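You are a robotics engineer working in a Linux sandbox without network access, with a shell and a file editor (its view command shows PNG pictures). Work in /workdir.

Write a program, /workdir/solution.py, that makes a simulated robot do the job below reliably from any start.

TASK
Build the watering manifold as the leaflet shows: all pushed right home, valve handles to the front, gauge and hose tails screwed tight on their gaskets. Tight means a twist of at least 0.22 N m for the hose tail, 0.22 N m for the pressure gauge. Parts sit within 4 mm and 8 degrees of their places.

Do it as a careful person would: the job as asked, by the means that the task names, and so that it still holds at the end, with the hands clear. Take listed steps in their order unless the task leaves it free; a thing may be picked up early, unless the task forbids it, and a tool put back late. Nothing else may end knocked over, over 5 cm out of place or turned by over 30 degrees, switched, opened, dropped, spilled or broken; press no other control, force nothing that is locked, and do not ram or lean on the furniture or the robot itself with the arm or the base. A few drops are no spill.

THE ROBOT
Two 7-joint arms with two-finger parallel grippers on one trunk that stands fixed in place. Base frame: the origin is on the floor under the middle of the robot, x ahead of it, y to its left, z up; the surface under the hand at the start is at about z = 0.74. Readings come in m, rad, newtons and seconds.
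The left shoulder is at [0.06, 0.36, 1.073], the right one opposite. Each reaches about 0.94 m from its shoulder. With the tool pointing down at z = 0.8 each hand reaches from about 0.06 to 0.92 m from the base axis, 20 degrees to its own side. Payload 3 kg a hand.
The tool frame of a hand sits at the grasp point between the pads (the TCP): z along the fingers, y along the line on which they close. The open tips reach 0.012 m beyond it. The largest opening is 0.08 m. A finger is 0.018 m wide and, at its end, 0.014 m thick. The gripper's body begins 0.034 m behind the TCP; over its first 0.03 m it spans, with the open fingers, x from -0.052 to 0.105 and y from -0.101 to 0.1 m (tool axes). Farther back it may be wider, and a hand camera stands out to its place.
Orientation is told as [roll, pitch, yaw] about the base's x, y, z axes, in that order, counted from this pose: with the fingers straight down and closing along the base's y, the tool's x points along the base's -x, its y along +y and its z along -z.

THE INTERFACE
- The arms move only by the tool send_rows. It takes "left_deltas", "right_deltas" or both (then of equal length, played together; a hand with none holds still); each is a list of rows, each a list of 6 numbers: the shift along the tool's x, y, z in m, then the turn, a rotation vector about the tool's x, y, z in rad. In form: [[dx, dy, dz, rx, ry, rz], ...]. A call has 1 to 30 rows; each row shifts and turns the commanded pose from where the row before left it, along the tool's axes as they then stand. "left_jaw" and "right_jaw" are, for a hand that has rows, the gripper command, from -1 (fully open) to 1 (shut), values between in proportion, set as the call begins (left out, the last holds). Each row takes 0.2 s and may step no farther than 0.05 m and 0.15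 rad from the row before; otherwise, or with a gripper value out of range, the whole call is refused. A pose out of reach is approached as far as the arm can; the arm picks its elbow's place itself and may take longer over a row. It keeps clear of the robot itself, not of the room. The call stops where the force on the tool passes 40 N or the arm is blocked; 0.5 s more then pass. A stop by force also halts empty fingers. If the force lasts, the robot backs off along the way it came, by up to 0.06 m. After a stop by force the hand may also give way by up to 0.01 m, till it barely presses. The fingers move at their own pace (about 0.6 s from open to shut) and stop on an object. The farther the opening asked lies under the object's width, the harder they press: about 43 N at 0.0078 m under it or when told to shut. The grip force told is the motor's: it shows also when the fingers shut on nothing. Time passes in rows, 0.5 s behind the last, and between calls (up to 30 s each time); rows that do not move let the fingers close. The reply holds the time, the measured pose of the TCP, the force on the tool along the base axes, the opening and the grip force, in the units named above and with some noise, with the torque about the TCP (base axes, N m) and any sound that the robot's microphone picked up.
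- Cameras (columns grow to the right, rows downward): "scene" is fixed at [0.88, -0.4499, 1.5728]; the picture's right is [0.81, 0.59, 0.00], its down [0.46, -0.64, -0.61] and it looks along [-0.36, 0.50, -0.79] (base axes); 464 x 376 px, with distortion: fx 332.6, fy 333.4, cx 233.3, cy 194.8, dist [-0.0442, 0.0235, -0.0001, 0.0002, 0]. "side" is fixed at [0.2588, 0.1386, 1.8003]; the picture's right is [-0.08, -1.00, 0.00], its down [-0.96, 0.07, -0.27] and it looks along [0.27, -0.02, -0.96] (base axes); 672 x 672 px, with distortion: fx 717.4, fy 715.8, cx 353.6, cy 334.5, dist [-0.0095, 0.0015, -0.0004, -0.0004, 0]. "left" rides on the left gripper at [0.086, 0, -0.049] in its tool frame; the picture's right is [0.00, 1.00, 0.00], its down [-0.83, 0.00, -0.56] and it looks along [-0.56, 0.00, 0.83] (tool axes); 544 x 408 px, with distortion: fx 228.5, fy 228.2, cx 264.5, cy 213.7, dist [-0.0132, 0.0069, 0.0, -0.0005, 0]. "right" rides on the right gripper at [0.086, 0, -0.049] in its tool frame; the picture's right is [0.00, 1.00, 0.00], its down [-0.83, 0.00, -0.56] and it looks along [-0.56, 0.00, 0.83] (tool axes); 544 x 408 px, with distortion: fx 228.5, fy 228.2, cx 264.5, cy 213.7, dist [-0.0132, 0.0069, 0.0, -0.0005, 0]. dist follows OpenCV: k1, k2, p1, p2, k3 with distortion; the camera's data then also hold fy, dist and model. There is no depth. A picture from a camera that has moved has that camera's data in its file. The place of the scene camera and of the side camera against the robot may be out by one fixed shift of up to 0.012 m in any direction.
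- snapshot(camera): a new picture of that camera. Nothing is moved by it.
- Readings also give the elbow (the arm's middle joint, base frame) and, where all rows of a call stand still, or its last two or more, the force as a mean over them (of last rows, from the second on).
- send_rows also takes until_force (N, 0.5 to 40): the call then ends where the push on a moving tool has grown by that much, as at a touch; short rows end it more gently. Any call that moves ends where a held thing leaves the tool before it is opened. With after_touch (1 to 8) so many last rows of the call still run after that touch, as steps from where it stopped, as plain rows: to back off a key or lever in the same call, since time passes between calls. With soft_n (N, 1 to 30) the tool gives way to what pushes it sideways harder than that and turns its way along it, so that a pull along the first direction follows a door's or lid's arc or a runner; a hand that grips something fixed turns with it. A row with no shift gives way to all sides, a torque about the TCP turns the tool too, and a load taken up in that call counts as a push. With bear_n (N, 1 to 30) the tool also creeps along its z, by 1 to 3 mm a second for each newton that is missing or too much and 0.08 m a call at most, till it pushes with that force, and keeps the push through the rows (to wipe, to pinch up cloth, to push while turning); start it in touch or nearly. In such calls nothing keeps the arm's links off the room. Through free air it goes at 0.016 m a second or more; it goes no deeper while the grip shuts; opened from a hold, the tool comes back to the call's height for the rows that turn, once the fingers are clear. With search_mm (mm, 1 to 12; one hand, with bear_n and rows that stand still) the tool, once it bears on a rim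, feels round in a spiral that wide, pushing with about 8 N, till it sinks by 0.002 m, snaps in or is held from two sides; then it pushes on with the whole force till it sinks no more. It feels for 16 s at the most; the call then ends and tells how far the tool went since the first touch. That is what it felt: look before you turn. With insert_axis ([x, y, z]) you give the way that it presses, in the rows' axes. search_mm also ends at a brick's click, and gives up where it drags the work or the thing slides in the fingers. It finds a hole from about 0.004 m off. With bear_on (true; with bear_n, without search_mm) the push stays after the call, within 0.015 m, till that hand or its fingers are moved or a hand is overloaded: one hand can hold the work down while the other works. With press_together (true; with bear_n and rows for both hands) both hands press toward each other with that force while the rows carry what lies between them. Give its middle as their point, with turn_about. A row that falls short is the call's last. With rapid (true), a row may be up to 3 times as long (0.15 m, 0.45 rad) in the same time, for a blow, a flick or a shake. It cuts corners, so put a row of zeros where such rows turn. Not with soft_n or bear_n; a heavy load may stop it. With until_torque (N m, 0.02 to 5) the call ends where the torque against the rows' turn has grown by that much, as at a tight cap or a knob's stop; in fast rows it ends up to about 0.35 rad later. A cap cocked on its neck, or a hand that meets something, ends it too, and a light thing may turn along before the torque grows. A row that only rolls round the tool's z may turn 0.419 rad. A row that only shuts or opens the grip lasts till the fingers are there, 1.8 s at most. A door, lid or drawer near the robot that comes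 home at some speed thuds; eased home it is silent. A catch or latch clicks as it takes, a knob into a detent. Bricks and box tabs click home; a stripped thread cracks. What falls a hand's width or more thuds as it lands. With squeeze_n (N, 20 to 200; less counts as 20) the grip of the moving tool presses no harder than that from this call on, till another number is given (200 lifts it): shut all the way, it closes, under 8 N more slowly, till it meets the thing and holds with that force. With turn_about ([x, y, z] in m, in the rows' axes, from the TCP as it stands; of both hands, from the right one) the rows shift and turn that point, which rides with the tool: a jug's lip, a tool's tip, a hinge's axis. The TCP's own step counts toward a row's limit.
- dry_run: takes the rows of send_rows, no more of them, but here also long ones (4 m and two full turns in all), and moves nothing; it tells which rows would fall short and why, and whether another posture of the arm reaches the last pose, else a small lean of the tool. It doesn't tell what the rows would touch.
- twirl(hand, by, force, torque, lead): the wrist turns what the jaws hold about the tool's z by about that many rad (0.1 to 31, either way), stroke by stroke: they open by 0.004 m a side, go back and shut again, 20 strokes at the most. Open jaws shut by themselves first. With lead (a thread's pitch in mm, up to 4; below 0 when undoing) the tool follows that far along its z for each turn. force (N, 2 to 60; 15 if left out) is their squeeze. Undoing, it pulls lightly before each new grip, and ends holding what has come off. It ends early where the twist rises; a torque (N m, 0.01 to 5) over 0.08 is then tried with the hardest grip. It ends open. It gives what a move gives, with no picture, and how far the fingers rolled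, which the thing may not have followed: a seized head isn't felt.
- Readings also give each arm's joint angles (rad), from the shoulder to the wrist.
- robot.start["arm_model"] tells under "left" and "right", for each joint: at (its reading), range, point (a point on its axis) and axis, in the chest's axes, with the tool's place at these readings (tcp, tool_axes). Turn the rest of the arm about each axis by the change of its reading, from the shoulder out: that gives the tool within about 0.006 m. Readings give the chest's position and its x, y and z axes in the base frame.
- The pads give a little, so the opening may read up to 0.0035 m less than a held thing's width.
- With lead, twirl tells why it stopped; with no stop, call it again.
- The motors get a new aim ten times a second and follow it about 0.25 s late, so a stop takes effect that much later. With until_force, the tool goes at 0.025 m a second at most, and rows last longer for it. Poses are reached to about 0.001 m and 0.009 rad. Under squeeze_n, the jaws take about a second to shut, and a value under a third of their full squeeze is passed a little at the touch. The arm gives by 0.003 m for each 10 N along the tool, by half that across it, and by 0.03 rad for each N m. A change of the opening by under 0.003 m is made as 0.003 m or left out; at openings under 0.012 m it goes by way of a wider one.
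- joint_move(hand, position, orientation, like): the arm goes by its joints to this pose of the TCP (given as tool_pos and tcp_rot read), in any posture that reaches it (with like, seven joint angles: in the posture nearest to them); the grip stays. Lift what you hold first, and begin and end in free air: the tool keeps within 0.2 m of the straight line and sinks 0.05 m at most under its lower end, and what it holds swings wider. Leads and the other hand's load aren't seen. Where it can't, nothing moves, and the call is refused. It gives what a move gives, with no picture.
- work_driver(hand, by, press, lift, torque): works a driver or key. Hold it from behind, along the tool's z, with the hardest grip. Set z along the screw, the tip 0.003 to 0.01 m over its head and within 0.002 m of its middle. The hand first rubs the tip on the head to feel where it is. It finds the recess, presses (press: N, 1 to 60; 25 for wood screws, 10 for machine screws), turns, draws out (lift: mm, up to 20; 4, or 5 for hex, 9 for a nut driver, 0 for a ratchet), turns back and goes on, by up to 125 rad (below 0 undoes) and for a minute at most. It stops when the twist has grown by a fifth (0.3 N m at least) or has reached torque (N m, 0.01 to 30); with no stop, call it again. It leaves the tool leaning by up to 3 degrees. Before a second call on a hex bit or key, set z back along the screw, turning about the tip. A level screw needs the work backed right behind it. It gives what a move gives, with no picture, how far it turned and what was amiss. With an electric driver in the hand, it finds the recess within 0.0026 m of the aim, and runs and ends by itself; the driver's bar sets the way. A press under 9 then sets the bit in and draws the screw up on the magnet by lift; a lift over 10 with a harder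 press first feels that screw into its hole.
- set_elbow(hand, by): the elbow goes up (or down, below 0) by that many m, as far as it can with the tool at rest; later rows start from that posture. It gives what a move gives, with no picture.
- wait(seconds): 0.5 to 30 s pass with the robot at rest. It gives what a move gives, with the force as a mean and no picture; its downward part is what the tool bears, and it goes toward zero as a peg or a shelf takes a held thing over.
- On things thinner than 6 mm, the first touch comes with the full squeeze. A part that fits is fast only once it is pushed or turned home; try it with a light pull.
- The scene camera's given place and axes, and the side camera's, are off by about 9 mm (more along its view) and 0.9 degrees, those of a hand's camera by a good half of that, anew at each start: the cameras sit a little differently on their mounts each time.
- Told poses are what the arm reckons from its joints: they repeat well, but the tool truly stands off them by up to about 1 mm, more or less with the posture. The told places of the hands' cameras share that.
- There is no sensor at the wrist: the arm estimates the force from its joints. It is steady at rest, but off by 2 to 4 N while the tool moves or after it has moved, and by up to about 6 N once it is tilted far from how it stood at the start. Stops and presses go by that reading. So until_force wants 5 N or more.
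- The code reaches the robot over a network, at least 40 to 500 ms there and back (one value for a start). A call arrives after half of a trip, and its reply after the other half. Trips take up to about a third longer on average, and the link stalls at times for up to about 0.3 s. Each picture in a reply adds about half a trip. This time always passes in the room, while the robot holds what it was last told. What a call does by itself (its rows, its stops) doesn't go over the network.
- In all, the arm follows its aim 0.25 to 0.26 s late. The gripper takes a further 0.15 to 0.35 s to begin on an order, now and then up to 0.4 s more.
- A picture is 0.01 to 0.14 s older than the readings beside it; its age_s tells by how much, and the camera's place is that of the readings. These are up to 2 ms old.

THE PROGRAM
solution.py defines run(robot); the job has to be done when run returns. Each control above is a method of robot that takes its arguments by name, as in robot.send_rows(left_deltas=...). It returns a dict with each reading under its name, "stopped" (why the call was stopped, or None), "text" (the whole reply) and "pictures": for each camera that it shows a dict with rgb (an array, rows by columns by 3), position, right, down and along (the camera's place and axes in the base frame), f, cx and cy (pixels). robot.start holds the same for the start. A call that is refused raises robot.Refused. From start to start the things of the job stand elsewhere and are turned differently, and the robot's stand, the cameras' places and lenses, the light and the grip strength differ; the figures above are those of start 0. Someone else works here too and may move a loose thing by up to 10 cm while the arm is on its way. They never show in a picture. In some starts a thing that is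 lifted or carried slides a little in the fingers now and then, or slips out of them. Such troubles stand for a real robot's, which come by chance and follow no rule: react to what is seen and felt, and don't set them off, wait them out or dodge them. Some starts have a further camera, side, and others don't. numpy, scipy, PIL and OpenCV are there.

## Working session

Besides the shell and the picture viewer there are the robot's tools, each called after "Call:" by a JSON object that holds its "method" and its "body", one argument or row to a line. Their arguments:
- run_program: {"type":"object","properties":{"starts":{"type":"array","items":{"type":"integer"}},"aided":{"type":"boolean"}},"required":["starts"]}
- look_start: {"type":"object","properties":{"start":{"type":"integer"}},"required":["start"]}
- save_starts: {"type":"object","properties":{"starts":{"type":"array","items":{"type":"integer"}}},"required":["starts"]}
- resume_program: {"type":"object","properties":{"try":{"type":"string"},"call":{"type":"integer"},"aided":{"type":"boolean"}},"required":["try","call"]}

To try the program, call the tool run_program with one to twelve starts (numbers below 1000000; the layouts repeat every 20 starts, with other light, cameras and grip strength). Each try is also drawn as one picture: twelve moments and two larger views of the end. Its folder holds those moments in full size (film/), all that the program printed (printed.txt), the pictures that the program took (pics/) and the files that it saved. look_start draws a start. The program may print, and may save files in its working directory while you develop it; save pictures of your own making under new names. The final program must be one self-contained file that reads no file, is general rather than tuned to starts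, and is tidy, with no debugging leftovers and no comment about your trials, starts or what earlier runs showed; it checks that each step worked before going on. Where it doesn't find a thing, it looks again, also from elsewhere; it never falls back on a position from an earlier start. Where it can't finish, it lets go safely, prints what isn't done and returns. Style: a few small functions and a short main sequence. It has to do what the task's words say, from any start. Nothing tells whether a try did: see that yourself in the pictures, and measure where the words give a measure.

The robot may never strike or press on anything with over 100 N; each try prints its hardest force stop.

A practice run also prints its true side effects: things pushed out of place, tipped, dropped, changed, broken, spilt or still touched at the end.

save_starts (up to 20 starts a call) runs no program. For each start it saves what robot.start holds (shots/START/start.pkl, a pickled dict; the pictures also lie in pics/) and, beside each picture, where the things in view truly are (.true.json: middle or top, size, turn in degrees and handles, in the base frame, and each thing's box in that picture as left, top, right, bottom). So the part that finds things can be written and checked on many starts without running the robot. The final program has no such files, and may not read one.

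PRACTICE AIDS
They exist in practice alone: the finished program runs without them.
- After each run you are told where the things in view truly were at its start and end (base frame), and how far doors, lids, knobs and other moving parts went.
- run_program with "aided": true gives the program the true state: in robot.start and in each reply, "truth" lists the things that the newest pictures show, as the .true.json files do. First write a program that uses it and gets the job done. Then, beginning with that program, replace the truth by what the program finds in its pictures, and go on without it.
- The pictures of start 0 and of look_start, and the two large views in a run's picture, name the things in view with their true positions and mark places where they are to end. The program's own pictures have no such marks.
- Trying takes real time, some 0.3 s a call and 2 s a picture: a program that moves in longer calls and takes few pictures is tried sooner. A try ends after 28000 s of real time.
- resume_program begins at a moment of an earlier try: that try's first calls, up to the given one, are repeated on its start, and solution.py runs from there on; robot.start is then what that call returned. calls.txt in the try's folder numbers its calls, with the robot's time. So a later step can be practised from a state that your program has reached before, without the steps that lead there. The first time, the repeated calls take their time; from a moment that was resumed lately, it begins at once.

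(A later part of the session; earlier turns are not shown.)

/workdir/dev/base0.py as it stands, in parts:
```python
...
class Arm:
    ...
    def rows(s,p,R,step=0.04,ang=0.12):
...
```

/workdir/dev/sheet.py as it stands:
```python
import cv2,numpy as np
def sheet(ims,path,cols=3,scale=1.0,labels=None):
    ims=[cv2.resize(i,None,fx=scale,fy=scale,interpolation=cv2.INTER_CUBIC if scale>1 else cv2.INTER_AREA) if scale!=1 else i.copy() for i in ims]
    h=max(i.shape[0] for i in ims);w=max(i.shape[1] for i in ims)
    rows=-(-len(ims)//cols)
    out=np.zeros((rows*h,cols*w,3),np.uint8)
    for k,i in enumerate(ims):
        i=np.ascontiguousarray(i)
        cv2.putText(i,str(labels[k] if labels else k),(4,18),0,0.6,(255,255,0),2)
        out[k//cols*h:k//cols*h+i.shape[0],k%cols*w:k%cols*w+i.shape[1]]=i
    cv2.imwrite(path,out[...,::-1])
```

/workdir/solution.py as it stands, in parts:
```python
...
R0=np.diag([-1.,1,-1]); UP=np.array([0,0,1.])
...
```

```bash
cd /workdir; df -h . | tail -1; mkdir -p src; cat > dev/collect.py <<'EOF'
import numpy as np, pickle
from scipy.spatial.transform import Rotation as Rot
UP=np.array([0,0,1.]); R0=np.diag([-1.,1,-1])
def rot(yaw,pitch=0): return Rot.from_euler('xyz',[0,pitch,yaw]).as_matrix()@R0
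LOG=[]; ERR=[]
class Arm:
    last=None
    def __init__(s,robot,name):
        s.r=robot; s.n=name; s.sign=1 if name=='left' else -1; Arm.last=robot.start; s.cp=s.p; s.cR=s.R; s.yaw=0; s.pitch=0
    @property
    def p(s): return np.array(Arm.last[s.n+'_tool_pos'])
    @property
    def R(s): return Rot.from_euler('xyz',Arm.last[s.n+'_tcp_rot']).as_matrix()@R0
    def go(s,p,yaw=0,pitch=0):
        p=np.array(p,float); n=int(np.ceil(max(np.linalg.norm(p-s.cp)/0.048,np.hypot(yaw-s.yaw,pitch-s.pitch)/0.14,1))); rows=[]; p0=s.cp
        for f in np.arange(1,n+1)/n:
            q=p0+f*(p-p0); R=rot(s.yaw+f*(yaw-s.yaw),s.pitch+f*(pitch-s.pitch))
            rows.append([float(v) for v in np.r_[s.cR.T@(q-s.cp),Rot.from_matrix(s.cR.T@R).as_rotvec()]]); s.cp,s.cR=q,R
        for i in range(0,n,30): Arm.last=s.r.send_rows(**{s.n+'_deltas':rows[i:i+30]})
        s.yaw,s.pitch=yaw,pitch; e=s.p-s.cp; w=Rot.from_matrix(s.R@s.cR.T).as_rotvec()
        ERR.append((s.n,p,yaw,pitch,p-p0,e,w,Arm.last[s.n+'_joint angles']))
        if np.linalg.norm(e)>0.004 or np.linalg.norm(w)>0.04 or Arm.last['stopped']:
            print('short',s.n,p.round(2),round(yaw,2),round(pitch,2),e.round(3),w.round(2),Arm.last['stopped']); s.cp,s.cR=s.p,s.R
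    def snap(s,tag):
        r=s.r.snapshot(camera=s.n); LOG.append(dict(tag=tag,cam=s.n,pic=r['pictures'][s.n],truth=r.get('truth'))); return r
def run(robot):
    arms=[Arm(robot,'left'),Arm(robot,'right')]; T={}
    for t in robot.start['truth']: T[t['name'],tuple(t['centre'])]=t
    for a in arms: a.go([0.35,0.55*a.sign,1.1])
    for a in arms:
        for x,y,pitch in((0.40,0.42,0.35),(0.62,0.38,0.55),(0.62,0.10,0.55),(0.40,0.14,0.35)):
            a.go([x,y*a.sign,1.0],0,pitch)
            for t in a.snap('survey')['truth']: T[t['name'],tuple(t['centre'])]=t
        a.go([0.35,0.55*a.sign,1.1])
    G=np.mean([c for n,c in T if 'gasket' in n],0)
    for a in arms:
        for yaw,pitch,d in((0,0,0.21),(-1.3,0.15,0.24),(-2.6,0.3,0.25),(0,0.6,0.26),(1.1,0,0.22)):
            yaw*=a.sign; R=rot(yaw,pitch); a.go(G+[0.03,0,0]-R@(np.array([0.086,0,-0.049])+d*np.array([-0.56,0,0.83])),yaw,pitch); a.snap('cal')
        for (n,c) in sorted(T,key=lambda k:k[1][1]):
            if 'gasket' in n or 'strip' in n or 'leaf' in n or 'manif' in n or (c[1]>0.0)!=(a.sign>0) or np.hypot(c[0]-0.06,c[1]-0.36*a.sign)>0.8: continue
            a.go([c[0],c[1],0.88],np.round(np.arctan2(c[1]-0.36*a.sign,c[0]-0.06),1)); a.snap('near '+n)
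        a.go(a.cp+UP*0.1,a.yaw); a.go([0.35,0.55*a.sign,1.1])
    pickle.dump(dict(log=LOG,err=ERR,truth=list(T.values())),open('log.pkl','wb'))
EOF
cp dev/collect.py solution.py
```

```text
/dev/vda        252G  2.0G   80G   3% /
```

Call:
{"method": "run_program", "body": {
  "starts": [0,1,2,3,4,5,6,7,8,9],
  "aided": true
}}

```text
start 0: the program ran to its end; ended at 93 s after 68 calls; force stops 0; side effects: none; picture: runs/022_start0/film.png
truly, at the start (base frame, m): white riser middle [0.524, 0.283, 0.775], turned 79.0 degrees; red outlet valve middle [0.756, 0.37, 0.778], turned -83.0 degrees; black gasket middle [0.516, 0.181, 0.761], turned -94.0 degrees; white riser middle [0.669, 0.391, 0.775], turned -35.0 degrees; blue outlet valve middle [0.533, 0.436, 0.778], turned -83.0 degrees; black gasket middle [0.512, 0.116, 0.761], turned -94.0 degrees; white riser middle [0.672, 0.279, 0.775], turned 74.0 degrees; yellow outlet valve middle [0.404, 0.283, 0.778], turned -81.0 degrees; black gasket middle [0.507, 0.051, 0.761], turned -94.0 degrees; white riser middle [0.492, 0.377, 0.775], turned -22.0 degrees; threaded adaptor middle [0.702, -0.305, 0.765], turned -90.0 degrees; black gasket middle [0.502, -0.014, 0.761], turned -94.0 degrees; grey stop end middle [0.461, -0.094, 0.754], turned 76.0 degrees; hose tail middle [0.392, 0.045, 0.761], turned -66.0 degrees; hose tail middle [0.528, -0.115, 0.761], turned -66.0 degrees; hose tail middle [0.396, -0.062, 0.761], turned -96.0 degrees
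truly, at the end (base frame, m): white riser middle [0.524, 0.283, 0.775], turned 79.0 degrees; red outlet valve middle [0.756, 0.37, 0.778], turned -83.0 degrees; black gasket middle [0.516, 0.181, 0.761], turned -94.0 degrees; white riser middle [0.669, 0.391, 0.775], turned -35.0 degrees; blue outlet valve middle [0.533, 0.436, 0.778], turned -83.0 degrees; black gasket middle [0.512, 0.116, 0.761], turned -94.0 degrees; white riser middle [0.672, 0.279, 0.775], turned 74.0 degrees; yellow outlet valve middle [0.404, 0.283, 0.778], turned -81.0 degrees; black gasket middle [0.507, 0.051, 0.761], turned -94.0 degrees; white riser middle [0.492, 0.377, 0.775], turned -22.0 degrees; threaded adaptor middle [0.702, -0.305, 0.765], turned -90.0 degrees; black gasket middle [0.502, -0.014, 0.761], turned -94.0 degrees; grey stop end middle [0.461, -0.094, 0.754], turned 76.0 degrees; hose tail middle [0.392, 0.045, 0.761], turned -66.0 degrees; hose tail middle [0.528, -0.115, 0.761], turned -66.0 degrees; hose tail middle [0.396, -0.062, 0.761], turned -96.0 degrees

start 1: the program crashed; ended at 81 s after 59 calls; force stops 0; side effects: none; picture: runs/022_start1/film.png
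truly, at the start (base frame, m): white riser middle [0.579, 0.435, 0.775], turned 105.0 degrees; red outlet valve middle [0.803, 0.438, 0.778], turned -119.0 degrees; black gasket middle [0.554, 0.276, 0.761], turned -90.0 degrees; white riser middle [0.756, 0.289, 0.775], turned -179.0 degrees; blue outlet valve middle [0.592, 0.489, 0.778], turned 92.0 degrees; black gasket middle [0.554, 0.211, 0.761], turned -90.0 degrees; white riser middle [0.412, 0.27, 0.775], turned -59.0 degrees; yellow outlet valve middle [0.458, 0.36, 0.778], turned 144.0 degrees; black gasket middle [0.554, 0.146, 0.761], turned -90.0 degrees; white riser middle [0.539, 0.358, 0.775], turned -54.0 degrees; threaded adaptor middle [0.569, -0.05, 0.765], turned -144.0 degrees; black gasket middle [0.555, 0.081, 0.761], turned -90.0 degrees; grey stop end middle [0.458, -0.097, 0.754], turned 175.0 degrees; hose tail middle [0.464, 0.116, 0.761], turned -121.0 degrees; hose tail middle [0.467, 0.042, 0.754], turned -85.0 degrees; hose tail middle [0.564, -0.121, 0.754], turned 31.0 degrees
truly, at the end (base frame, m): white riser middle [0.579, 0.435, 0.775], turned 105.0 degrees; red outlet valve middle [0.803, 0.438, 0.778], turned -119.0 degrees; black gasket middle [0.554, 0.276, 0.761], turned -90.0 degrees; white riser middle [0.756, 0.289, 0.775], turned -179.0 degrees; blue outlet valve middle [0.592, 0.489, 0.778], turned 92.0 degrees; black gasket middle [0.554, 0.211, 0.761], turned -90.0 degrees; white riser middle [0.412, 0.27, 0.775], turned -59.0 degrees; yellow outlet valve middle [0.458, 0.36, 0.778], turned 144.0 degrees; black gasket middle [0.554, 0.146, 0.761], turned -90.0 degrees; white riser middle [0.539, 0.358, 0.775], turned -54.0 degrees; threaded adaptor middle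 [0.569, -0.05, 0.765], turned -144.0 degrees; black gasket middle [0.555, 0.081, 0.761], turned -90.0 degrees; grey stop end middle [0.458, -0.097, 0.754], turned 175.0 degrees; hose tail middle [0.464, 0.116, 0.761], turned -121.0 degrees; hose tail middle [0.467, 0.042, 0.754], turned -85.0 degrees; hose tail middle [0.564, -0.121, 0.754], turned 31.0 degrees
short right [0.63 0.18 0.93] 0 0.6 [-0.029 -0.002 -0.004] [ 0.19 -0.15  1.84] None
Traceback (most recent call last):
  File "solution.py", line 38, in run
    yaw*=a.sign; R=rot(yaw,pitch); a.go(G+[0.03,0,0]-R@(np.array([0.086,0,-0.049])+d*np.array([-0.56,0,0.83])),yaw,pitch); a.snap('cal')
                                   ~~~~^^^^^^^^^^^^^^^^^^^^^^^^^^^^^^^^^^^^^^^^^^^^^^^^^^^^^^^^^^^^^^^^^^^^^^^^^^^^^^^^^^
  File "solution.py", line 19, in go
    for i in range(0,n,30): Arm.last=s.r.send_rows(**{s.n+'_deltas':rows[i:i+30]})
                                     ~~~~~~~~~~~~~^^^^^^^^^^^^^^^^^^^^^^^^^^^^^^^^
Refused: row 1 steps farther than a row can; nothing moved

start 2: the program ran to its end; ended at 98 s after 68 calls; force stops 0; side effects: none; picture: runs/022_start2/film.png
truly, at the start (base frame, m): white riser middle [0.315, 0.234, 0.775], turned -1.0 degrees; red outlet valve middle [0.638, 0.215, 0.778], turned 47.0 degrees; black gasket middle [0.469, 0.053, 0.761], turned -95.0 degrees; white riser middle [0.651, 0.013, 0.775], turned 44.0 degrees; blue outlet valve middle [0.515, 0.313, 0.778], turned 24.0 degrees; black gasket middle [0.464, -0.012, 0.761], turned -95.0 degrees; white riser middle [0.513, 0.153, 0.775], turned -164.0 degrees; yellow outlet valve middle [0.439, 0.224, 0.778], turned -56.0 degrees; black gasket middle [0.458, -0.077, 0.761], turned -95.0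 degrees; white riser middle [0.309, -0.173, 0.775], turned 89.0 degrees; threaded adaptor middle [0.648, -0.229, 0.765], turned -136.0 degrees; black gasket middle [0.452, -0.141, 0.761], turned -95.0 degrees; grey stop end middle [0.649, -0.091, 0.754], turned 7.0 degrees; hose tail middle [0.35, -0.08, 0.761], turned -102.0 degrees; hose tail middle [0.422, -0.265, 0.754], turned -174.0 degrees; hose tail middle [0.341, -0.257, 0.761], turned -64.0 degrees
truly, at the end (base frame, m): white riser middle [0.315, 0.234, 0.775], turned -1.0 degrees; red outlet valve middle [0.638, 0.215, 0.778], turned 47.0 degrees; black gasket middle [0.469, 0.053, 0.761], turned -95.0 degrees; white riser middle [0.651, 0.013, 0.775], turned 44.0 degrees; blue outlet valve middle [0.515, 0.313, 0.778], turned 24.0 degrees; black gasket middle [0.464, -0.012, 0.761], turned -95.0 degrees; white riser middle [0.513, 0.153, 0.775], turned -164.0 degrees; yellow outlet valve middle [0.439, 0.224, 0.778], turned -56.0 degrees; black gasket middle [0.458, -0.077, 0.761], turned -95.0 degrees; white riser middle [0.309, -0.173, 0.775], turned 89.0 degrees; threaded adaptor middle [0.648, -0.229, 0.765], turned -136.0 degrees; black gasket middle [0.452, -0.141, 0.761], turned -95.0 degrees; grey stop end middle [0.649, -0.091, 0.754], turned 7.0 degrees; hose tail middle [0.35, -0.08, 0.761], turned -102.0 degrees; hose tail middle [0.422, -0.265, 0.754], turned -174.0 degrees; hose tail middle [0.341, -0.257, 0.761], turned -64.0 degrees

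start 3: the program crashed; ended at 97 s after 55 calls; force stops 0; side effects: none; picture: runs/022_start3/film.png
truly, at the start (base frame, m): white riser middle [0.511, 0.327, 0.775], turned -163.0 degrees; red outlet valve middle [0.724, 0.366, 0.778], turned -102.0 degrees; black gasket middle [0.572, 0.108, 0.761], turned -92.0 degrees; white riser middle [0.727, 0.18, 0.775], turned -164.0 degrees; blue outlet valve middle [0.577, 0.348, 0.778], turned -79.0 degrees; black gasket middle [0.57, 0.043, 0.761], turned -92.0 degrees; white riser middle [0.447, 0.334, 0.775], turned 157.0 degrees; yellow outlet valve middle [0.506, 0.2, 0.778], turned -125.0 degrees; black gasket middle [0.567, -0.022, 0.761], turned -92.0 degrees; white riser middle [0.414, -0.075, 0.775], turned 27.0 degrees; threaded adaptor middle [0.496, 0.093, 0.765], turned -175.0 degrees; black gasket middle [0.565, -0.087, 0.761], turned -92.0 degrees; grey stop end middle [0.773, -0.159, 0.754], turned 96.0 degrees; hose tail middle [0.464, -0.018, 0.761], turned -103.0 degrees; hose tail middle [0.58, -0.205, 0.761], turned -61.0 degrees; hose tail middle [0.405, -0.141, 0.761], turned -86.0 degrees
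truly, at the end (base frame, m): white riser middle [0.511, 0.327, 0.775], turned -163.0 degrees; red outlet valve middle [0.724, 0.366, 0.778], turned -102.0 degrees; black gasket middle [0.572, 0.108, 0.761], turned -92.0 degrees; white riser middle [0.727, 0.18, 0.775], turned -164.0 degrees; blue outlet valve middle [0.577, 0.348, 0.778], turned -79.0 degrees; black gasket middle [0.57, 0.043, 0.761], turned -92.0 degrees; white riser middle [0.447, 0.334, 0.775], turned 157.0 degrees; yellow outlet valve middle [0.506, 0.2, 0.778], turned -125.0 degrees; black gasket middle [0.567, -0.022, 0.761], turned -92.0 degrees; white riser middle [0.414, -0.075, 0.775], turned 27.0 degrees; threaded adaptor middle [0.496, 0.093, 0.765], turned -175.0 degrees; black gasket middle [0.565, -0.087, 0.761], turned -92.0 degrees; grey stop end middle [0.773, -0.159, 0.754], turned 96.0 degrees; hose tail middle [0.464, -0.018, 0.761], turned -103.0 degrees; hose tail middle [0.58, -0.205, 0.761], turned -61.0 degrees; hose tail middle [0.405, -0.141, 0.761], turned -86.0 degrees
short right [0.64 0.01 0.93] 0 0.6 [-0.009 -0.002 -0.001] [ 0.01 -0.06  0.48] None
Traceback (most recent call last):
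  File "solution.py", line 38, in run
    yaw*=a.sign; R=rot(yaw,pitch); a.go(G+[0.03,0,0]-R@(np.array([0.086,0,-0.049])+d*np.array([-0.56,0,0.83])),yaw,pitch); a.snap('cal')
                                   ~~~~^^^^^^^^^^^^^^^^^^^^^^^^^^^^^^^^^^^^^^^^^^^^^^^^^^^^^^^^^^^^^^^^^^^^^^^^^^^^^^^^^^
  File "solution.py", line 19, in go
    for i in range(0,n,30): Arm.last=s.r.send_rows(**{s.n+'_deltas':rows[i:i+30]})
                                     ~~~~~~~~~~~~~^^^^^^^^^^^^^^^^^^^^^^^^^^^^^^^^
Refused: row 1 steps farther than a row can; nothing moved

start 4: the program crashed; ended at 90 s after 61 calls; force stops 0; side effects: none; picture: runs/022_start4/film.png
truly, at the start (base frame, m): white riser middle [0.624, 0.365, 0.775], turned 35.0 degrees; red outlet valve middle [0.714, 0.268, 0.778], turned 163.0 degrees; black gasket middle [0.52, 0.236, 0.761], turned -88.0 degrees; white riser middle [0.755, 0.092, 0.775], turned -179.0 degrees; blue outlet valve middle [0.692, 0.377, 0.778], turned 166.0 degrees; black gasket middle [0.523, 0.171, 0.761], turned -88.0 degrees; white riser middle [0.393, 0.142, 0.775], turned -83.0 degrees; yellow outlet valve middle [0.417, 0.23, 0.778], turned -86.0 degrees; black gasket middle [0.525, 0.106, 0.761], turned -88.0 degrees; white riser middle [0.46, 0.317, 0.775], turned 35.0 degrees; threaded adaptor middle [0.356, 0.065, 0.765], turned -55.0 degrees; black gasket middle [0.528, 0.041, 0.761], turned -88.0 degrees; grey stop end middle [0.729, 0.031, 0.754], turned 69.0 degrees; hose tail middle [0.449, 0.064, 0.761], turned -100.0 degrees; hose tail middle [0.517, -0.079, 0.754], turned 7.0 degrees; hose tail middle [0.365, -0.111, 0.754], turned -162.0 degrees
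truly, at the end (base frame, m): white riser middle [0.624, 0.365, 0.775], turned 35.0 degrees; red outlet valve middle [0.714, 0.268, 0.778], turned 163.0 degrees; black gasket middle [0.52, 0.236, 0.761], turned -88.0 degrees; white riser middle [0.755, 0.092, 0.775], turned -179.0 degrees; blue outlet valve middle [0.692, 0.377, 0.778], turned 166.0 degrees; black gasket middle [0.523, 0.171, 0.761], turned -88.0 degrees; white riser middle [0.393, 0.142, 0.775], turned -83.0 degrees; yellow outlet valve middle [0.417, 0.23, 0.778], turned -86.0 degrees; black gasket middle [0.525, 0.106, 0.761], turned -88.0 degrees; white riser middle [0.46, 0.317, 0.775], turned 35.0 degrees; threaded adaptor middle [0.356, 0.065, 0.765], turned -55.0 degrees; black gasket middle [0.528, 0.041, 0.761], turned -88.0 degrees; grey stop end middle [0.729, 0.031, 0.754], turned 69.0 degrees; hose tail middle [0.449, 0.064, 0.761], turned -100.0 degrees; hose tail middle [0.517, -0.079, 0.754], turned 7.0 degrees; hose tail middle [0.365, -0.111, 0.754], turned -162.0 degrees
short right [0.6  0.14 0.93] 0 0.6 [-0.021 -0.002 -0.003] [ 0.1  -0.13  1.29] None
Traceback (most recent call last):
  File "solution.py", line 38, in run
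    yaw*=a.sign; R=rot(yaw,pitch); a.go(G+[0.03,0,0]-R@(np.array([0.086,0,-0.049])+d*np.array([-0.56,0,0.83])),yaw,pitch); a.snap('cal')
                                   ~~~~^^^^^^^^^^^^^^^^^^^^^^^^^^^^^^^^^^^^^^^^^^^^^^^^^^^^^^^^^^^^^^^^^^^^^^^^^^^^^^^^^^
  File "solution.py", line 19, in go
    for i in range(0,n,30): Arm.last=s.r.send_rows(**{s.n+'_deltas':rows[i:i+30]})
                                     ~~~~~~~~~~~~~^^^^^^^^^^^^^^^^^^^^^^^^^^^^^^^^
Refused: row 1 steps farther than a row can; nothing moved

start 5: the program crashed; ended at 84 s after 59 calls; force stops 0; side effects: none; picture: runs/022_start5/film.png
truly, at the start (base frame, m): white riser middle [0.36, 0.175, 0.775], turned 66.0 degrees; red outlet valve middle [0.683, 0.271, 0.778], turned -33.0 degrees; black gasket middle [0.4, 0.088, 0.761], turned -89.0 degrees; white riser middle [0.642, 0.152, 0.775], turned -119.0 degrees; blue outlet valve middle [0.515, 0.279, 0.778], turned 63.0 degrees; black gasket middle [0.401, 0.023, 0.761], turned -89.0 degrees; white riser middle [0.63, 0.003, 0.775], turned 158.0 degrees; yellow outlet valve middle [0.367, 0.23, 0.778], turned -91.0 degrees; black gasket middle [0.402, -0.042, 0.761], turned -89.0 degrees; white riser middle [0.338, 0.105, 0.775], turned -105.0 degrees; threaded adaptor middle [0.302, -0.337, 0.765], turned -63.0 degrees; black gasket middle [0.403, -0.107, 0.761], turned -89.0 degrees; grey stop end middle [0.451, -0.232, 0.754], turned 178.0 degrees; hose tail middle [0.271, -0.067, 0.761], turned -89.0 degrees; hose tail middle [0.293, -0.13, 0.761], turned -100.0 degrees; hose tail middle [0.361, -0.202, 0.754], turned -89.0 degrees
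truly, at the end (base frame, m): white riser middle [0.36, 0.175, 0.775], turned 66.0 degrees; red outlet valve middle [0.683, 0.271, 0.778], turned -33.0 degrees; black gasket middle [0.4, 0.088, 0.761], turned -89.0 degrees; white riser middle [0.642, 0.152, 0.775], turned -119.0 degrees; blue outlet valve middle [0.515, 0.279, 0.778], turned 63.0 degrees; black gasket middle [0.401, 0.023, 0.761], turned -89.0 degrees; white riser middle [0.63, 0.003, 0.775], turned 158.0 degrees; yellow outlet valve middle [0.367, 0.23, 0.778], turned -91.0 degrees; black gasket middle [0.402, -0.042, 0.761], turned -89.0 degrees; white riser middle [0.338, 0.105, 0.775], turned -105.0 degrees; threaded adaptor middle [0.302, -0.337, 0.765], turned -63.0 degrees; black gasket middle [0.403, -0.107, 0.761], turned -89.0 degrees; grey stop end middle [0.451, -0.232, 0.754], turned 178.0 degrees; hose tail middle [0.271, -0.067, 0.761], turned -89.0 degrees; hose tail middle [0.293, -0.13, 0.761], turned -100.0 degrees; hose tail middle [0.361, -0.202, 0.754], turned -89.0 degrees
short right [ 0.3  -0.34  0.88] 0.1 0 [0.011 0.036 0.001] [-0.   -0.   -0.12] None
Traceback (most recent call last):
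  File "solution.py", line 41, in run
    a.go([c[0],c[1],0.88],np.round(np.arctan2(c[1]-0.36*a.sign,c[0]-0.06),1)); a.snap('near '+n)
    ~~~~^^^^^^^^^^^^^^^^^^^^^^^^^^^^^^^^^^^^^^^^^^^^^^^^^^^^^^^^^^^^^^^^^^^^^
  File "solution.py", line 19, in go
    for i in range(0,n,30): Arm.last=s.r.send_rows(**{s.n+'_deltas':rows[i:i+30]})
                                     ~~~~~~~~~~~~~^^^^^^^^^^^^^^^^^^^^^^^^^^^^^^^^
Refused: row 1 steps farther than a row can; nothing moved

start 6: the program ran to its end; ended at 106 s after 68 calls; force stops 0; side effects: none; picture: runs/022_start6/film.png
truly, at the start (base frame, m): white riser middle [0.393, 0.191, 0.775], turned -115.0 degrees; red outlet valve middle [0.727, 0.195, 0.778], turned -70.0 degrees; black gasket middle [0.501, 0.041, 0.761], turned -84.0 degrees; white riser middle [0.642, 0.251, 0.775], turned 84.0 degrees; blue outlet valve middle [0.477, 0.322, 0.778], turned -113.0 degrees; black gasket middle [0.508, -0.024, 0.761], turned -84.0 degrees; white riser middle [0.464, 0.249, 0.775], turned -106.0 degrees; yellow outlet valve middle [0.569, 0.247, 0.778], turned -94.0 degrees; black gasket middle [0.515, -0.088, 0.761], turned -84.0 degrees; white riser middle [0.705, -0.016, 0.775], turned -32.0 degrees; threaded adaptor middle [0.667, -0.275, 0.765], turned -155.0 degrees; black gasket middle [0.522, -0.153, 0.761], turned -84.0 degrees; grey stop end middle [0.765, -0.209, 0.754], turned -76.0 degrees; hose tail middle [0.372, -0.009, 0.761], turned -110.0 degrees; hose tail middle [0.387, -0.127, 0.754], turned -117.0 degrees; hose tail middle [0.453, -0.262, 0.761], turned -64.0 degrees
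truly, at the end (base frame, m): white riser middle [0.393, 0.191, 0.775], turned -115.0 degrees; red outlet valve middle [0.727, 0.195, 0.778], turned -70.0 degrees; black gasket middle [0.501, 0.041, 0.761], turned -84.0 degrees; white riser middle [0.642, 0.251, 0.775], turned 84.0 degrees; blue outlet valve middle [0.477, 0.322, 0.778], turned -113.0 degrees; black gasket middle [0.508, -0.024, 0.761], turned -84.0 degrees; white riser middle [0.464, 0.249, 0.775], turned -106.0 degrees; yellow outlet valve middle [0.569, 0.247, 0.778], turned -94.0 degrees; black gasket middle [0.515, -0.088, 0.761], turned -84.0 degrees; white riser middle [0.705, -0.016, 0.775], turned -32.0 degrees; threaded adaptor middle [0.667, -0.275, 0.765], turned -155.0 degrees; black gasket middle [0.522, -0.153, 0.761], turned -84.0 degrees; grey stop end middle [0.765, -0.209, 0.754], turned -76.0 degrees; hose tail middle [0.372, -0.009, 0.761], turned -110.0 degrees; hose tail middle [0.387, -0.127, 0.754], turned -117.0 degrees; hose tail middle [0.453, -0.262, 0.761], turned -64.0 degrees

start 7: the program ran to its end; ended at 110 s after 68 calls; force stops 0; side effects: none; picture: runs/022_start7/film.png
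truly, at the start (base frame, m): white riser middle [0.566, 0.416, 0.775], turned 162.0 degrees; red outlet valve middle [0.694, 0.272, 0.778], turned -115.0 degrees; black gasket middle [0.466, 0.057, 0.761], turned -91.0 degrees; white riser middle [0.627, -0.05, 0.775], turned 130.0 degrees; blue outlet valve middle [0.404, 0.348, 0.778], turned 175.0 degrees; black gasket middle [0.465, -0.008, 0.761], turned -91.0 degrees; white riser middle [0.32, -0.287, 0.775], turned 3.0 degrees; yellow outlet valve middle [0.442, 0.15, 0.778], turned 49.0 degrees; black gasket middle [0.464, -0.073, 0.761], turned -91.0 degrees; white riser middle [0.391, -0.105, 0.775], turned 99.0 degrees; threaded adaptor middle [0.544, -0.368, 0.765], turned -50.0 degrees; black gasket middle [0.462, -0.138, 0.761], turned -91.0 degrees; grey stop end middle [0.696, 0.044, 0.754], turned -178.0 degrees; hose tail middle [0.39, -0.039, 0.761], turned -105.0 degrees; hose tail middle [0.31, -0.069, 0.754], turned -144.0 degrees; hose tail middle [0.396, -0.153, 0.761], turned -90.0 degrees
truly, at the end (base frame, m): white riser middle [0.566, 0.416, 0.775], turned 162.0 degrees; red outlet valve middle [0.694, 0.272, 0.778], turned -115.0 degrees; black gasket middle [0.466, 0.057, 0.761], turned -91.0 degrees; white riser middle [0.627, -0.05, 0.775], turned 130.0 degrees; blue outlet valve middle [0.404, 0.348, 0.778], turned 175.0 degrees; black gasket middle [0.465, -0.008, 0.761], turned -91.0 degrees; white riser middle [0.32, -0.287, 0.775], turned 3.0 degrees; yellow outlet valve middle [0.442, 0.15, 0.778], turned 49.0 degrees; black gasket middle [0.464, -0.073, 0.761], turned -91.0 degrees; white riser middle [0.391, -0.105, 0.775], turned 99.0 degrees; threaded adaptor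 middle [0.544, -0.368, 0.765], turned -50.0 degrees; black gasket middle [0.462, -0.138, 0.761], turned -91.0 degrees; grey stop end middle [0.696, 0.044, 0.754], turned -178.0 degrees; hose tail middle [0.39, -0.039, 0.761], turned -105.0 degrees; hose tail middle [0.31, -0.069, 0.754], turned -144.0 degrees; hose tail middle [0.396, -0.153, 0.761], turned -90.0 degrees

start 8: the program crashed; ended at 95 s after 63 calls; force stops 0; side effects: none; picture: runs/022_start8/film.png
truly, at the start (base frame, m): white riser middle [0.395, 0.488, 0.775], turned 111.0 degrees; red outlet valve middle [0.581, 0.393, 0.778], turned -91.0 degrees; black gasket middle [0.394, 0.26, 0.761], turned -86.0 degrees; white riser middle [0.27, 0.3, 0.775], turned 148.0 degrees; blue outlet valve middle [0.576, 0.477, 0.778], turned -126.0 degrees; black gasket middle [0.399, 0.196, 0.761], turned -86.0 degrees; white riser middle [0.583, 0.053, 0.775], turned 68.0 degrees; yellow outlet valve middle [0.385, 0.386, 0.778], turned -112.0 degrees; black gasket middle [0.404, 0.131, 0.761], turned -86.0 degrees; white riser middle [0.615, 0.206, 0.775], turned 164.0 degrees; threaded adaptor middle [0.426, -0.014, 0.765], turned -126.0 degrees; black gasket middle [0.409, 0.066, 0.761], turned -86.0 degrees; grey stop end middle [0.36, -0.141, 0.754], turned -18.0 degrees; hose tail middle [0.27, 0.156, 0.761], turned -77.0 degrees; hose tail middle [0.322, 0.045, 0.754], turned 81.0 degrees; hose tail middle [0.298, -0.043, 0.754], turned -73.0 degrees
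truly, at the end (base frame, m): white riser middle [0.395, 0.488, 0.775], turned 111.0 degrees; red outlet valve middle [0.581, 0.393, 0.778], turned -91.0 degrees; black gasket middle [0.394, 0.26, 0.761], turned -86.0 degrees; white riser middle [0.27, 0.3, 0.775], turned 148.0 degrees; blue outlet valve middle [0.576, 0.477, 0.778], turned -126.0 degrees; black gasket middle [0.399, 0.196, 0.761], turned -86.0 degrees; white riser middle [0.583, 0.053, 0.775], turned 68.0 degrees; yellow outlet valve middle [0.385, 0.386, 0.778], turned -112.0 degrees; black gasket middle [0.404, 0.131, 0.761], turned -86.0 degrees; white riser middle [0.615, 0.206, 0.775], turned 164.0 degrees; threaded adaptor middle [0.426, -0.014, 0.765], turned -126.0 degrees; black gasket middle [0.409, 0.066, 0.761], turned -86.0 degrees; grey stop end middle [0.36, -0.141, 0.754], turned -18.0 degrees; hose tail middle [0.27, 0.156, 0.761], turned -77.0 degrees; hose tail middle [0.322, 0.045, 0.754], turned 81.0 degrees; hose tail middle [0.298, -0.043, 0.754], turned -73.0 degrees
short left [0.27 0.3  0.88] -0.3 0 [ 0.042 -0.011 -0.001] [ 0. -0. -0.] None
short right [0.41 0.2  0.89] -1.1 0 [ 0.008 -0.003  0.004] [0.07 0.04 0.14] None
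short right [ 0.36 -0.14  0.88] 0.6 0 [0.062 0.325 0.019] [ 0.01  0.05 -1.56] None
Traceback (most recent call last):
  File "solution.py", line 41, in run
    a.go([c[0],c[1],0.88],np.round(np.arctan2(c[1]-0.36*a.sign,c[0]-0.06),1)); a.snap('near '+n)
    ~~~~^^^^^^^^^^^^^^^^^^^^^^^^^^^^^^^^^^^^^^^^^^^^^^^^^^^^^^^^^^^^^^^^^^^^^
  File "solution.py", line 19, in go
    for i in range(0,n,30): Arm.last=s.r.send_rows(**{s.n+'_deltas':rows[i:i+30]})
                                     ~~~~~~~~~~~~~^^^^^^^^^^^^^^^^^^^^^^^^^^^^^^^^
Refused: row 1 steps farther than a row can; nothing moved

start 9: the program crashed; ended at 96 s after 53 calls; force stops 0; side effects: none; picture: runs/022_start9/film.png
truly, at the start (base frame, m): white riser middle [0.414, 0.254, 0.775], turned 121.0 degrees; red outlet valve middle [0.769, 0.279, 0.778], turned -11.0 degrees; black gasket middle [0.55, 0.134, 0.761], turned -86.0 degrees; white riser middle [0.807, 0.143, 0.775], turned -34.0 degrees; blue outlet valve middle [0.658, 0.263, 0.778], turned -79.0 degrees; black gasket middle [0.555, 0.07, 0.761], turned -86.0 degrees; white riser middle [0.483, -0.121, 0.775], turned 133.0 degrees; yellow outlet valve middle [0.553, 0.228, 0.778], turned -75.0 degrees; black gasket middle [0.56, 0.005, 0.761], turned -86.0 degrees; white riser middle [0.756, 0.069, 0.775], turned 116.0 degrees; threaded adaptor middle [0.521, -0.218, 0.765], turned -87.0 degrees; black gasket middle [0.565, -0.06, 0.761], turned -86.0 degrees; grey stop end middle [0.754, -0.097, 0.754], turned -64.0 degrees; hose tail middle [0.572, -0.152, 0.761], turned -129.0 degrees; hose tail middle [0.418, -0.068, 0.761], turned -90.0 degrees; hose tail middle [0.535, -0.294, 0.761], turned -127.0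 degrees
truly, at the end (base frame, m): white riser middle [0.414, 0.254, 0.775], turned 121.0 degrees; red outlet valve middle [0.769, 0.279, 0.778], turned -11.0 degrees; black gasket middle [0.55, 0.134, 0.761], turned -86.0 degrees; white riser middle [0.807, 0.143, 0.775], turned -34.0 degrees; blue outlet valve middle [0.658, 0.263, 0.778], turned -79.0 degrees; black gasket middle [0.555, 0.07, 0.761], turned -86.0 degrees; white riser middle [0.483, -0.121, 0.775], turned 133.0 degrees; yellow outlet valve middle [0.553, 0.228, 0.778], turned -75.0 degrees; black gasket middle [0.56, 0.005, 0.761], turned -86.0 degrees; white riser middle [0.756, 0.069, 0.775], turned 116.0 degrees; threaded adaptor middle [0.521, -0.218, 0.765], turned -87.0 degrees; black gasket middle [0.565, -0.06, 0.761], turned -86.0 degrees; grey stop end middle [0.754, -0.097, 0.754], turned -64.0 degrees; hose tail middle [0.572, -0.152, 0.761], turned -129.0 degrees; hose tail middle [0.418, -0.068, 0.761], turned -90.0 degrees; hose tail middle [0.535, -0.294, 0.761], turned -127.0 degrees
short right [0.63 0.04 0.93] 0 0.6 [-0.01  -0.002 -0.001] [ 0.03 -0.08  0.65] None
Traceback (most recent call last):
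  File "solution.py", line 38, in run
    yaw*=a.sign; R=rot(yaw,pitch); a.go(G+[0.03,0,0]-R@(np.array([0.086,0,-0.049])+d*np.array([-0.56,0,0.83])),yaw,pitch); a.snap('cal')
                                   ~~~~^^^^^^^^^^^^^^^^^^^^^^^^^^^^^^^^^^^^^^^^^^^^^^^^^^^^^^^^^^^^^^^^^^^^^^^^^^^^^^^^^^
  File "solution.py", line 19, in go
    for i in range(0,n,30): Arm.last=s.r.send_rows(**{s.n+'_deltas':rows[i:i+30]})
                                     ~~~~~~~~~~~~~^^^^^^^^^^^^^^^^^^^^^^^^^^^^^^^^
Refused: row 1 steps farther than a row can; nothing moved
```

```bash
cd /workdir; python3 - <<'EOF'
import pickle,numpy as np
np.set_printoptions(precision=2,suppress=True,linewidth=200)
E=[]
for s in (0,2,6,7):
    E+=pickle.load(open(f'runs/022_start{s}/log.pkl','rb'))['err']
for e in E[:35]: print(e[0][0],e[1],round(e[2],1),e[3],'e',e[5]*1000,e[6]*1000,np.array(e[7]))
e=np.array([x[5] for x in E])*1000; d=np.array([x[4] for x in E]); d/=np.linalg.norm(d,axis=1)[:,None]+1e-9
print(e.mean(0),e.std(0),'along',(e*d).sum(1).mean(),(e*d).sum(1).std(),'rot',np.array([x[6] for x in E]).std(0)*1000)
EOF
```

```text
l [0.35 0.55 1.1 ] 0 0 e [-0.1  0.2 -0.3] [-2. -4. -2.] [-0.27 -0.69 -0.27  2.61 -0.18  1.2  -0.42]
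r [ 0.35 -0.55  1.1 ] 0 0 e [ 1.6 -0.2  0.3] [-2. -0.  1.] [ 0.14 -0.81 -0.61  2.59 -0.45  1.29 -0.17]
l [0.4  0.42 1.  ] 0 0.35 e [-0.1  1.2  0.3] [ 0.  1. -2.] [-0.12 -0.31 -0.03  2.56 -0.07  1.25 -0.12]
l [0.62 0.38 1.  ] 0 0.55 e [0.  0.7 0.5] [ 1.71  0.   -1.05] [-0.05  0.45  0.02  1.58 -0.02  1.66 -0.02]
l [0.62 0.1  1.  ] 0 0.55 e [-0.4  0.9  0. ] [ 1.71  0.   -0.05] [0.24 0.63 0.18 1.32 0.11 1.71 0.4 ]
l [0.4  0.14 1.  ] 0 0.35 e [ 0.6 -0.1  0. ] [-1.88  1.   -4.31] [ 0.27 -0.16  0.23  2.4   0.21  1.22  0.38]
l [0.35 0.55 1.1 ] 0 0 e [ 0.3 -0.3 -0.2] [-2. -2. -0.] [-0.17 -0.7  -0.36  2.61 -0.24  1.22 -0.36]
r [ 0.4  -0.42  1.  ] 0 0.35 e [-0.2 -0.5  0.7] [ 0. -1.  5.] [ 0.36 -0.36 -0.5   2.55 -0.21  1.27  0.01]
r [ 0.62 -0.38  1.  ] 0 0.55 e [-0.1 -0.8  0.5] [-4.27 -2.    2.61] [ 0.37  0.5  -0.5   1.58  0.16  1.67 -0.16]
r [ 0.62 -0.1   1.  ] 0 0.55 e [-1.  -0.   0.2] [-4.26  2.    2.62] [ 0.6   0.65 -0.33  1.3   0.34  1.76  0.25]
r [ 0.4  -0.14  1.  ] 0 0.35 e [0.8 0.6 0.2] [1.88 1.   3.31] [ 0.79 -0.16 -0.28  2.4   0.13  1.2   0.45]
r [ 0.35 -0.55  1.1 ] 0 0 e [1.4 0.7 0.4] [2. 2. 4.] [ 0.28 -0.88 -0.7   2.57 -0.53  1.35 -0.09]
l [0.51 0.08 0.89] 0 0 e [ 0.15  0.7  -0.1 ] [2. 0. 0.] [ 0.3   0.24  0.24  2.31 -0.1   0.61  0.62]
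l [0.53 0.11 0.92] -1.3 0.15 e [-0.15  0.32  0.35] [-2.89 -0.81  5.  ] [ 0.16  0.24  0.36  2.18 -0.25  0.86 -0.61]
l [0.54 0.09 0.93] -2.6 0.3 e [-0.72 -0.15  0.02] [ 2.06 -3.43 -1.  ] [ 0.12  0.2   0.43  2.26 -0.61  0.64 -1.57]
l [0.58 0.08 0.93] 0 0.6 e [-0.44 -0.4  -0.12] [-3.3   0.99  6.26] [0.27 0.64 0.18 1.5  0.14 1.57 0.41]
l [0.52 0.05 0.89] 1.1 0 e [-0.28 -0.65  0.4 ] [-1.36 -2.67 -1.  ] [ 0.59  0.28 -0.    2.2   0.    0.66  1.69]
l [0.39 0.04 0.88] -0.8 0 e [-0.2 -0.4  1. ] [-0.09 -5.66 -1.99] [ 0.48  0.09  0.27  2.54 -0.05  0.51  0.  ]
l [0.67 0.28 0.88] -0.1 0 e [ 1.  -0.3  0.6] [-4.18 -1.59 -0.  ] [ 0.15  0.46 -0.02  1.96  0.02  0.72  0.02]
l [0.52 0.28 0.88] -0.2 0 e [ 1.7 -0.4  0.4] [ 4.5  -2.96 -0.99] [ 0.17  0.12 -0.    2.5  -0.01  0.53 -0.03]
l [0.4  0.28 0.88] -0.2 0 e [1.3 0.3 0.4] [-0.6  -2.94 -1.  ] [ 0.2  -0.18  0.03  2.88  0.01  0.44  0.01]
l [0.76 0.37 0.88] 0.0 0 e [ 1.3 -0.6  1.7] [ 3.   -0.01 -5.  ] [ 0.04  0.67 -0.07  1.59  0.05  0.88 -0.04]
l [0.49 0.38 0.88] 0.0 0 e [ 0.9 -0.1  0.2] [ 0.  0. -5.] [ 0.05  0.03 -0.09  2.62  0.01  0.49 -0.05]
l [0.67 0.39 0.88] 0.1 0 e [ 1.5 -0.7  0.1] [-1.79 -2.19 -1.  ] [ 0.07  0.44 -0.12  1.99  0.08  0.71 -0.01]
l [0.53 0.44 0.88] 0.2 0 e [1.4 0.1 0.8] [ 0.59 -2.94 -3.  ] [ 0.03  0.14 -0.18  2.47  0.05  0.54  0.  ]
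l [0.53 0.44 0.98] 0.2 0 e [1.5 0.6 0.5] [ 0.39 -1.96 -3.  ] [ 0.03 -0.08 -0.19  2.41 -0.02  0.8   0.05]
l [0.35 0.55 1.1 ] 0 0 e [ 1.4  0.1 -0.3] [-0.01 -5.   -4.  ] [-0.17 -0.7  -0.36  2.61 -0.24  1.21 -0.36]
r [0.51 0.08 0.89] 0 0 e [-0.15 -0.7   0.6 ] [-4. -2.  2.] [ 0.96  0.48 -0.19  1.91  0.12  0.76  0.7 ]
r [0.53 0.06 0.92] 1.3 0.15 e [ 0.25 -0.42  0.65] [-2.36  2.71 -1.3 ] [ 0.74  0.49  0.    1.77 -0.09  1.02 -0.5 ]
r [0.54 0.08 0.93] 2.6 0.3 e [-0.42 -0.15  0.32] [-1.64  0.98  3.41] [ 0.71  0.46  0.09  1.84 -0.46  0.83 -1.5 ]
r [0.58 0.08 0.93] 0 0.6 e [ 0.36 -0.7   0.78] [-2.47  2.01 -5.3 ] [ 0.62  1.   -0.05  0.85  0.37  1.8   0.58]
r [0.52 0.12 0.89] -1.1 0 e [-0.58 -0.15  0.6 ] [ 0.91 -1.78  1.  ] [ 1.15  0.59 -0.39  1.75  0.28  0.85  1.73]
r [ 0.7  -0.3   0.88] 0.1 0 e [ 1.1 -0.7  0.4] [1.99 0.2  5.  ] [ 0.36  0.55 -0.3   1.84  0.22  0.79 -0.16]
r [ 0.53 -0.12  0.88] 0.5 0 e [-0.1 -0.1  0.6] [-1.19 -4.07  3.  ] [ 0.68  0.25 -0.19  2.3   0.08  0.59 -0.07]
r [ 0.46 -0.09  0.88] 0.6 0 e [ 0.1 -0.9  0. ] [-1.31 -6.95 -3.01] [ 0.74  0.14 -0.15  2.47  0.03  0.53 -0.03]
[ 0.29 -0.04 -0.05] [0.68 0.64 0.56] along -0.2112871239361318 0.6923123014909649 rot [2.56 2.55 2.69]
```

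```bash
cd /workdir; python3 -c "
import sys; sys.path.insert(0,'dev')
from sheet import *; import pickle
L=pickle.load(open('runs/022_start7/log.pkl','rb'))['log']
sheet([l['pic']['rgb'] for l in L[:9]],'v/a.png',3,1.0,[l['tag'] for l in L])
N=[l for s in (0,2,6,7) for l in pickle.load(open(f'runs/022_start{s}/log.pkl','rb'))['log'] if 'near' in l['tag']]
sheet([l['pic']['rgb'][130:290,200:330] for l in N],'v/b.png',12,1.15,['' for l in N])
"
```

```text
(no output)
```

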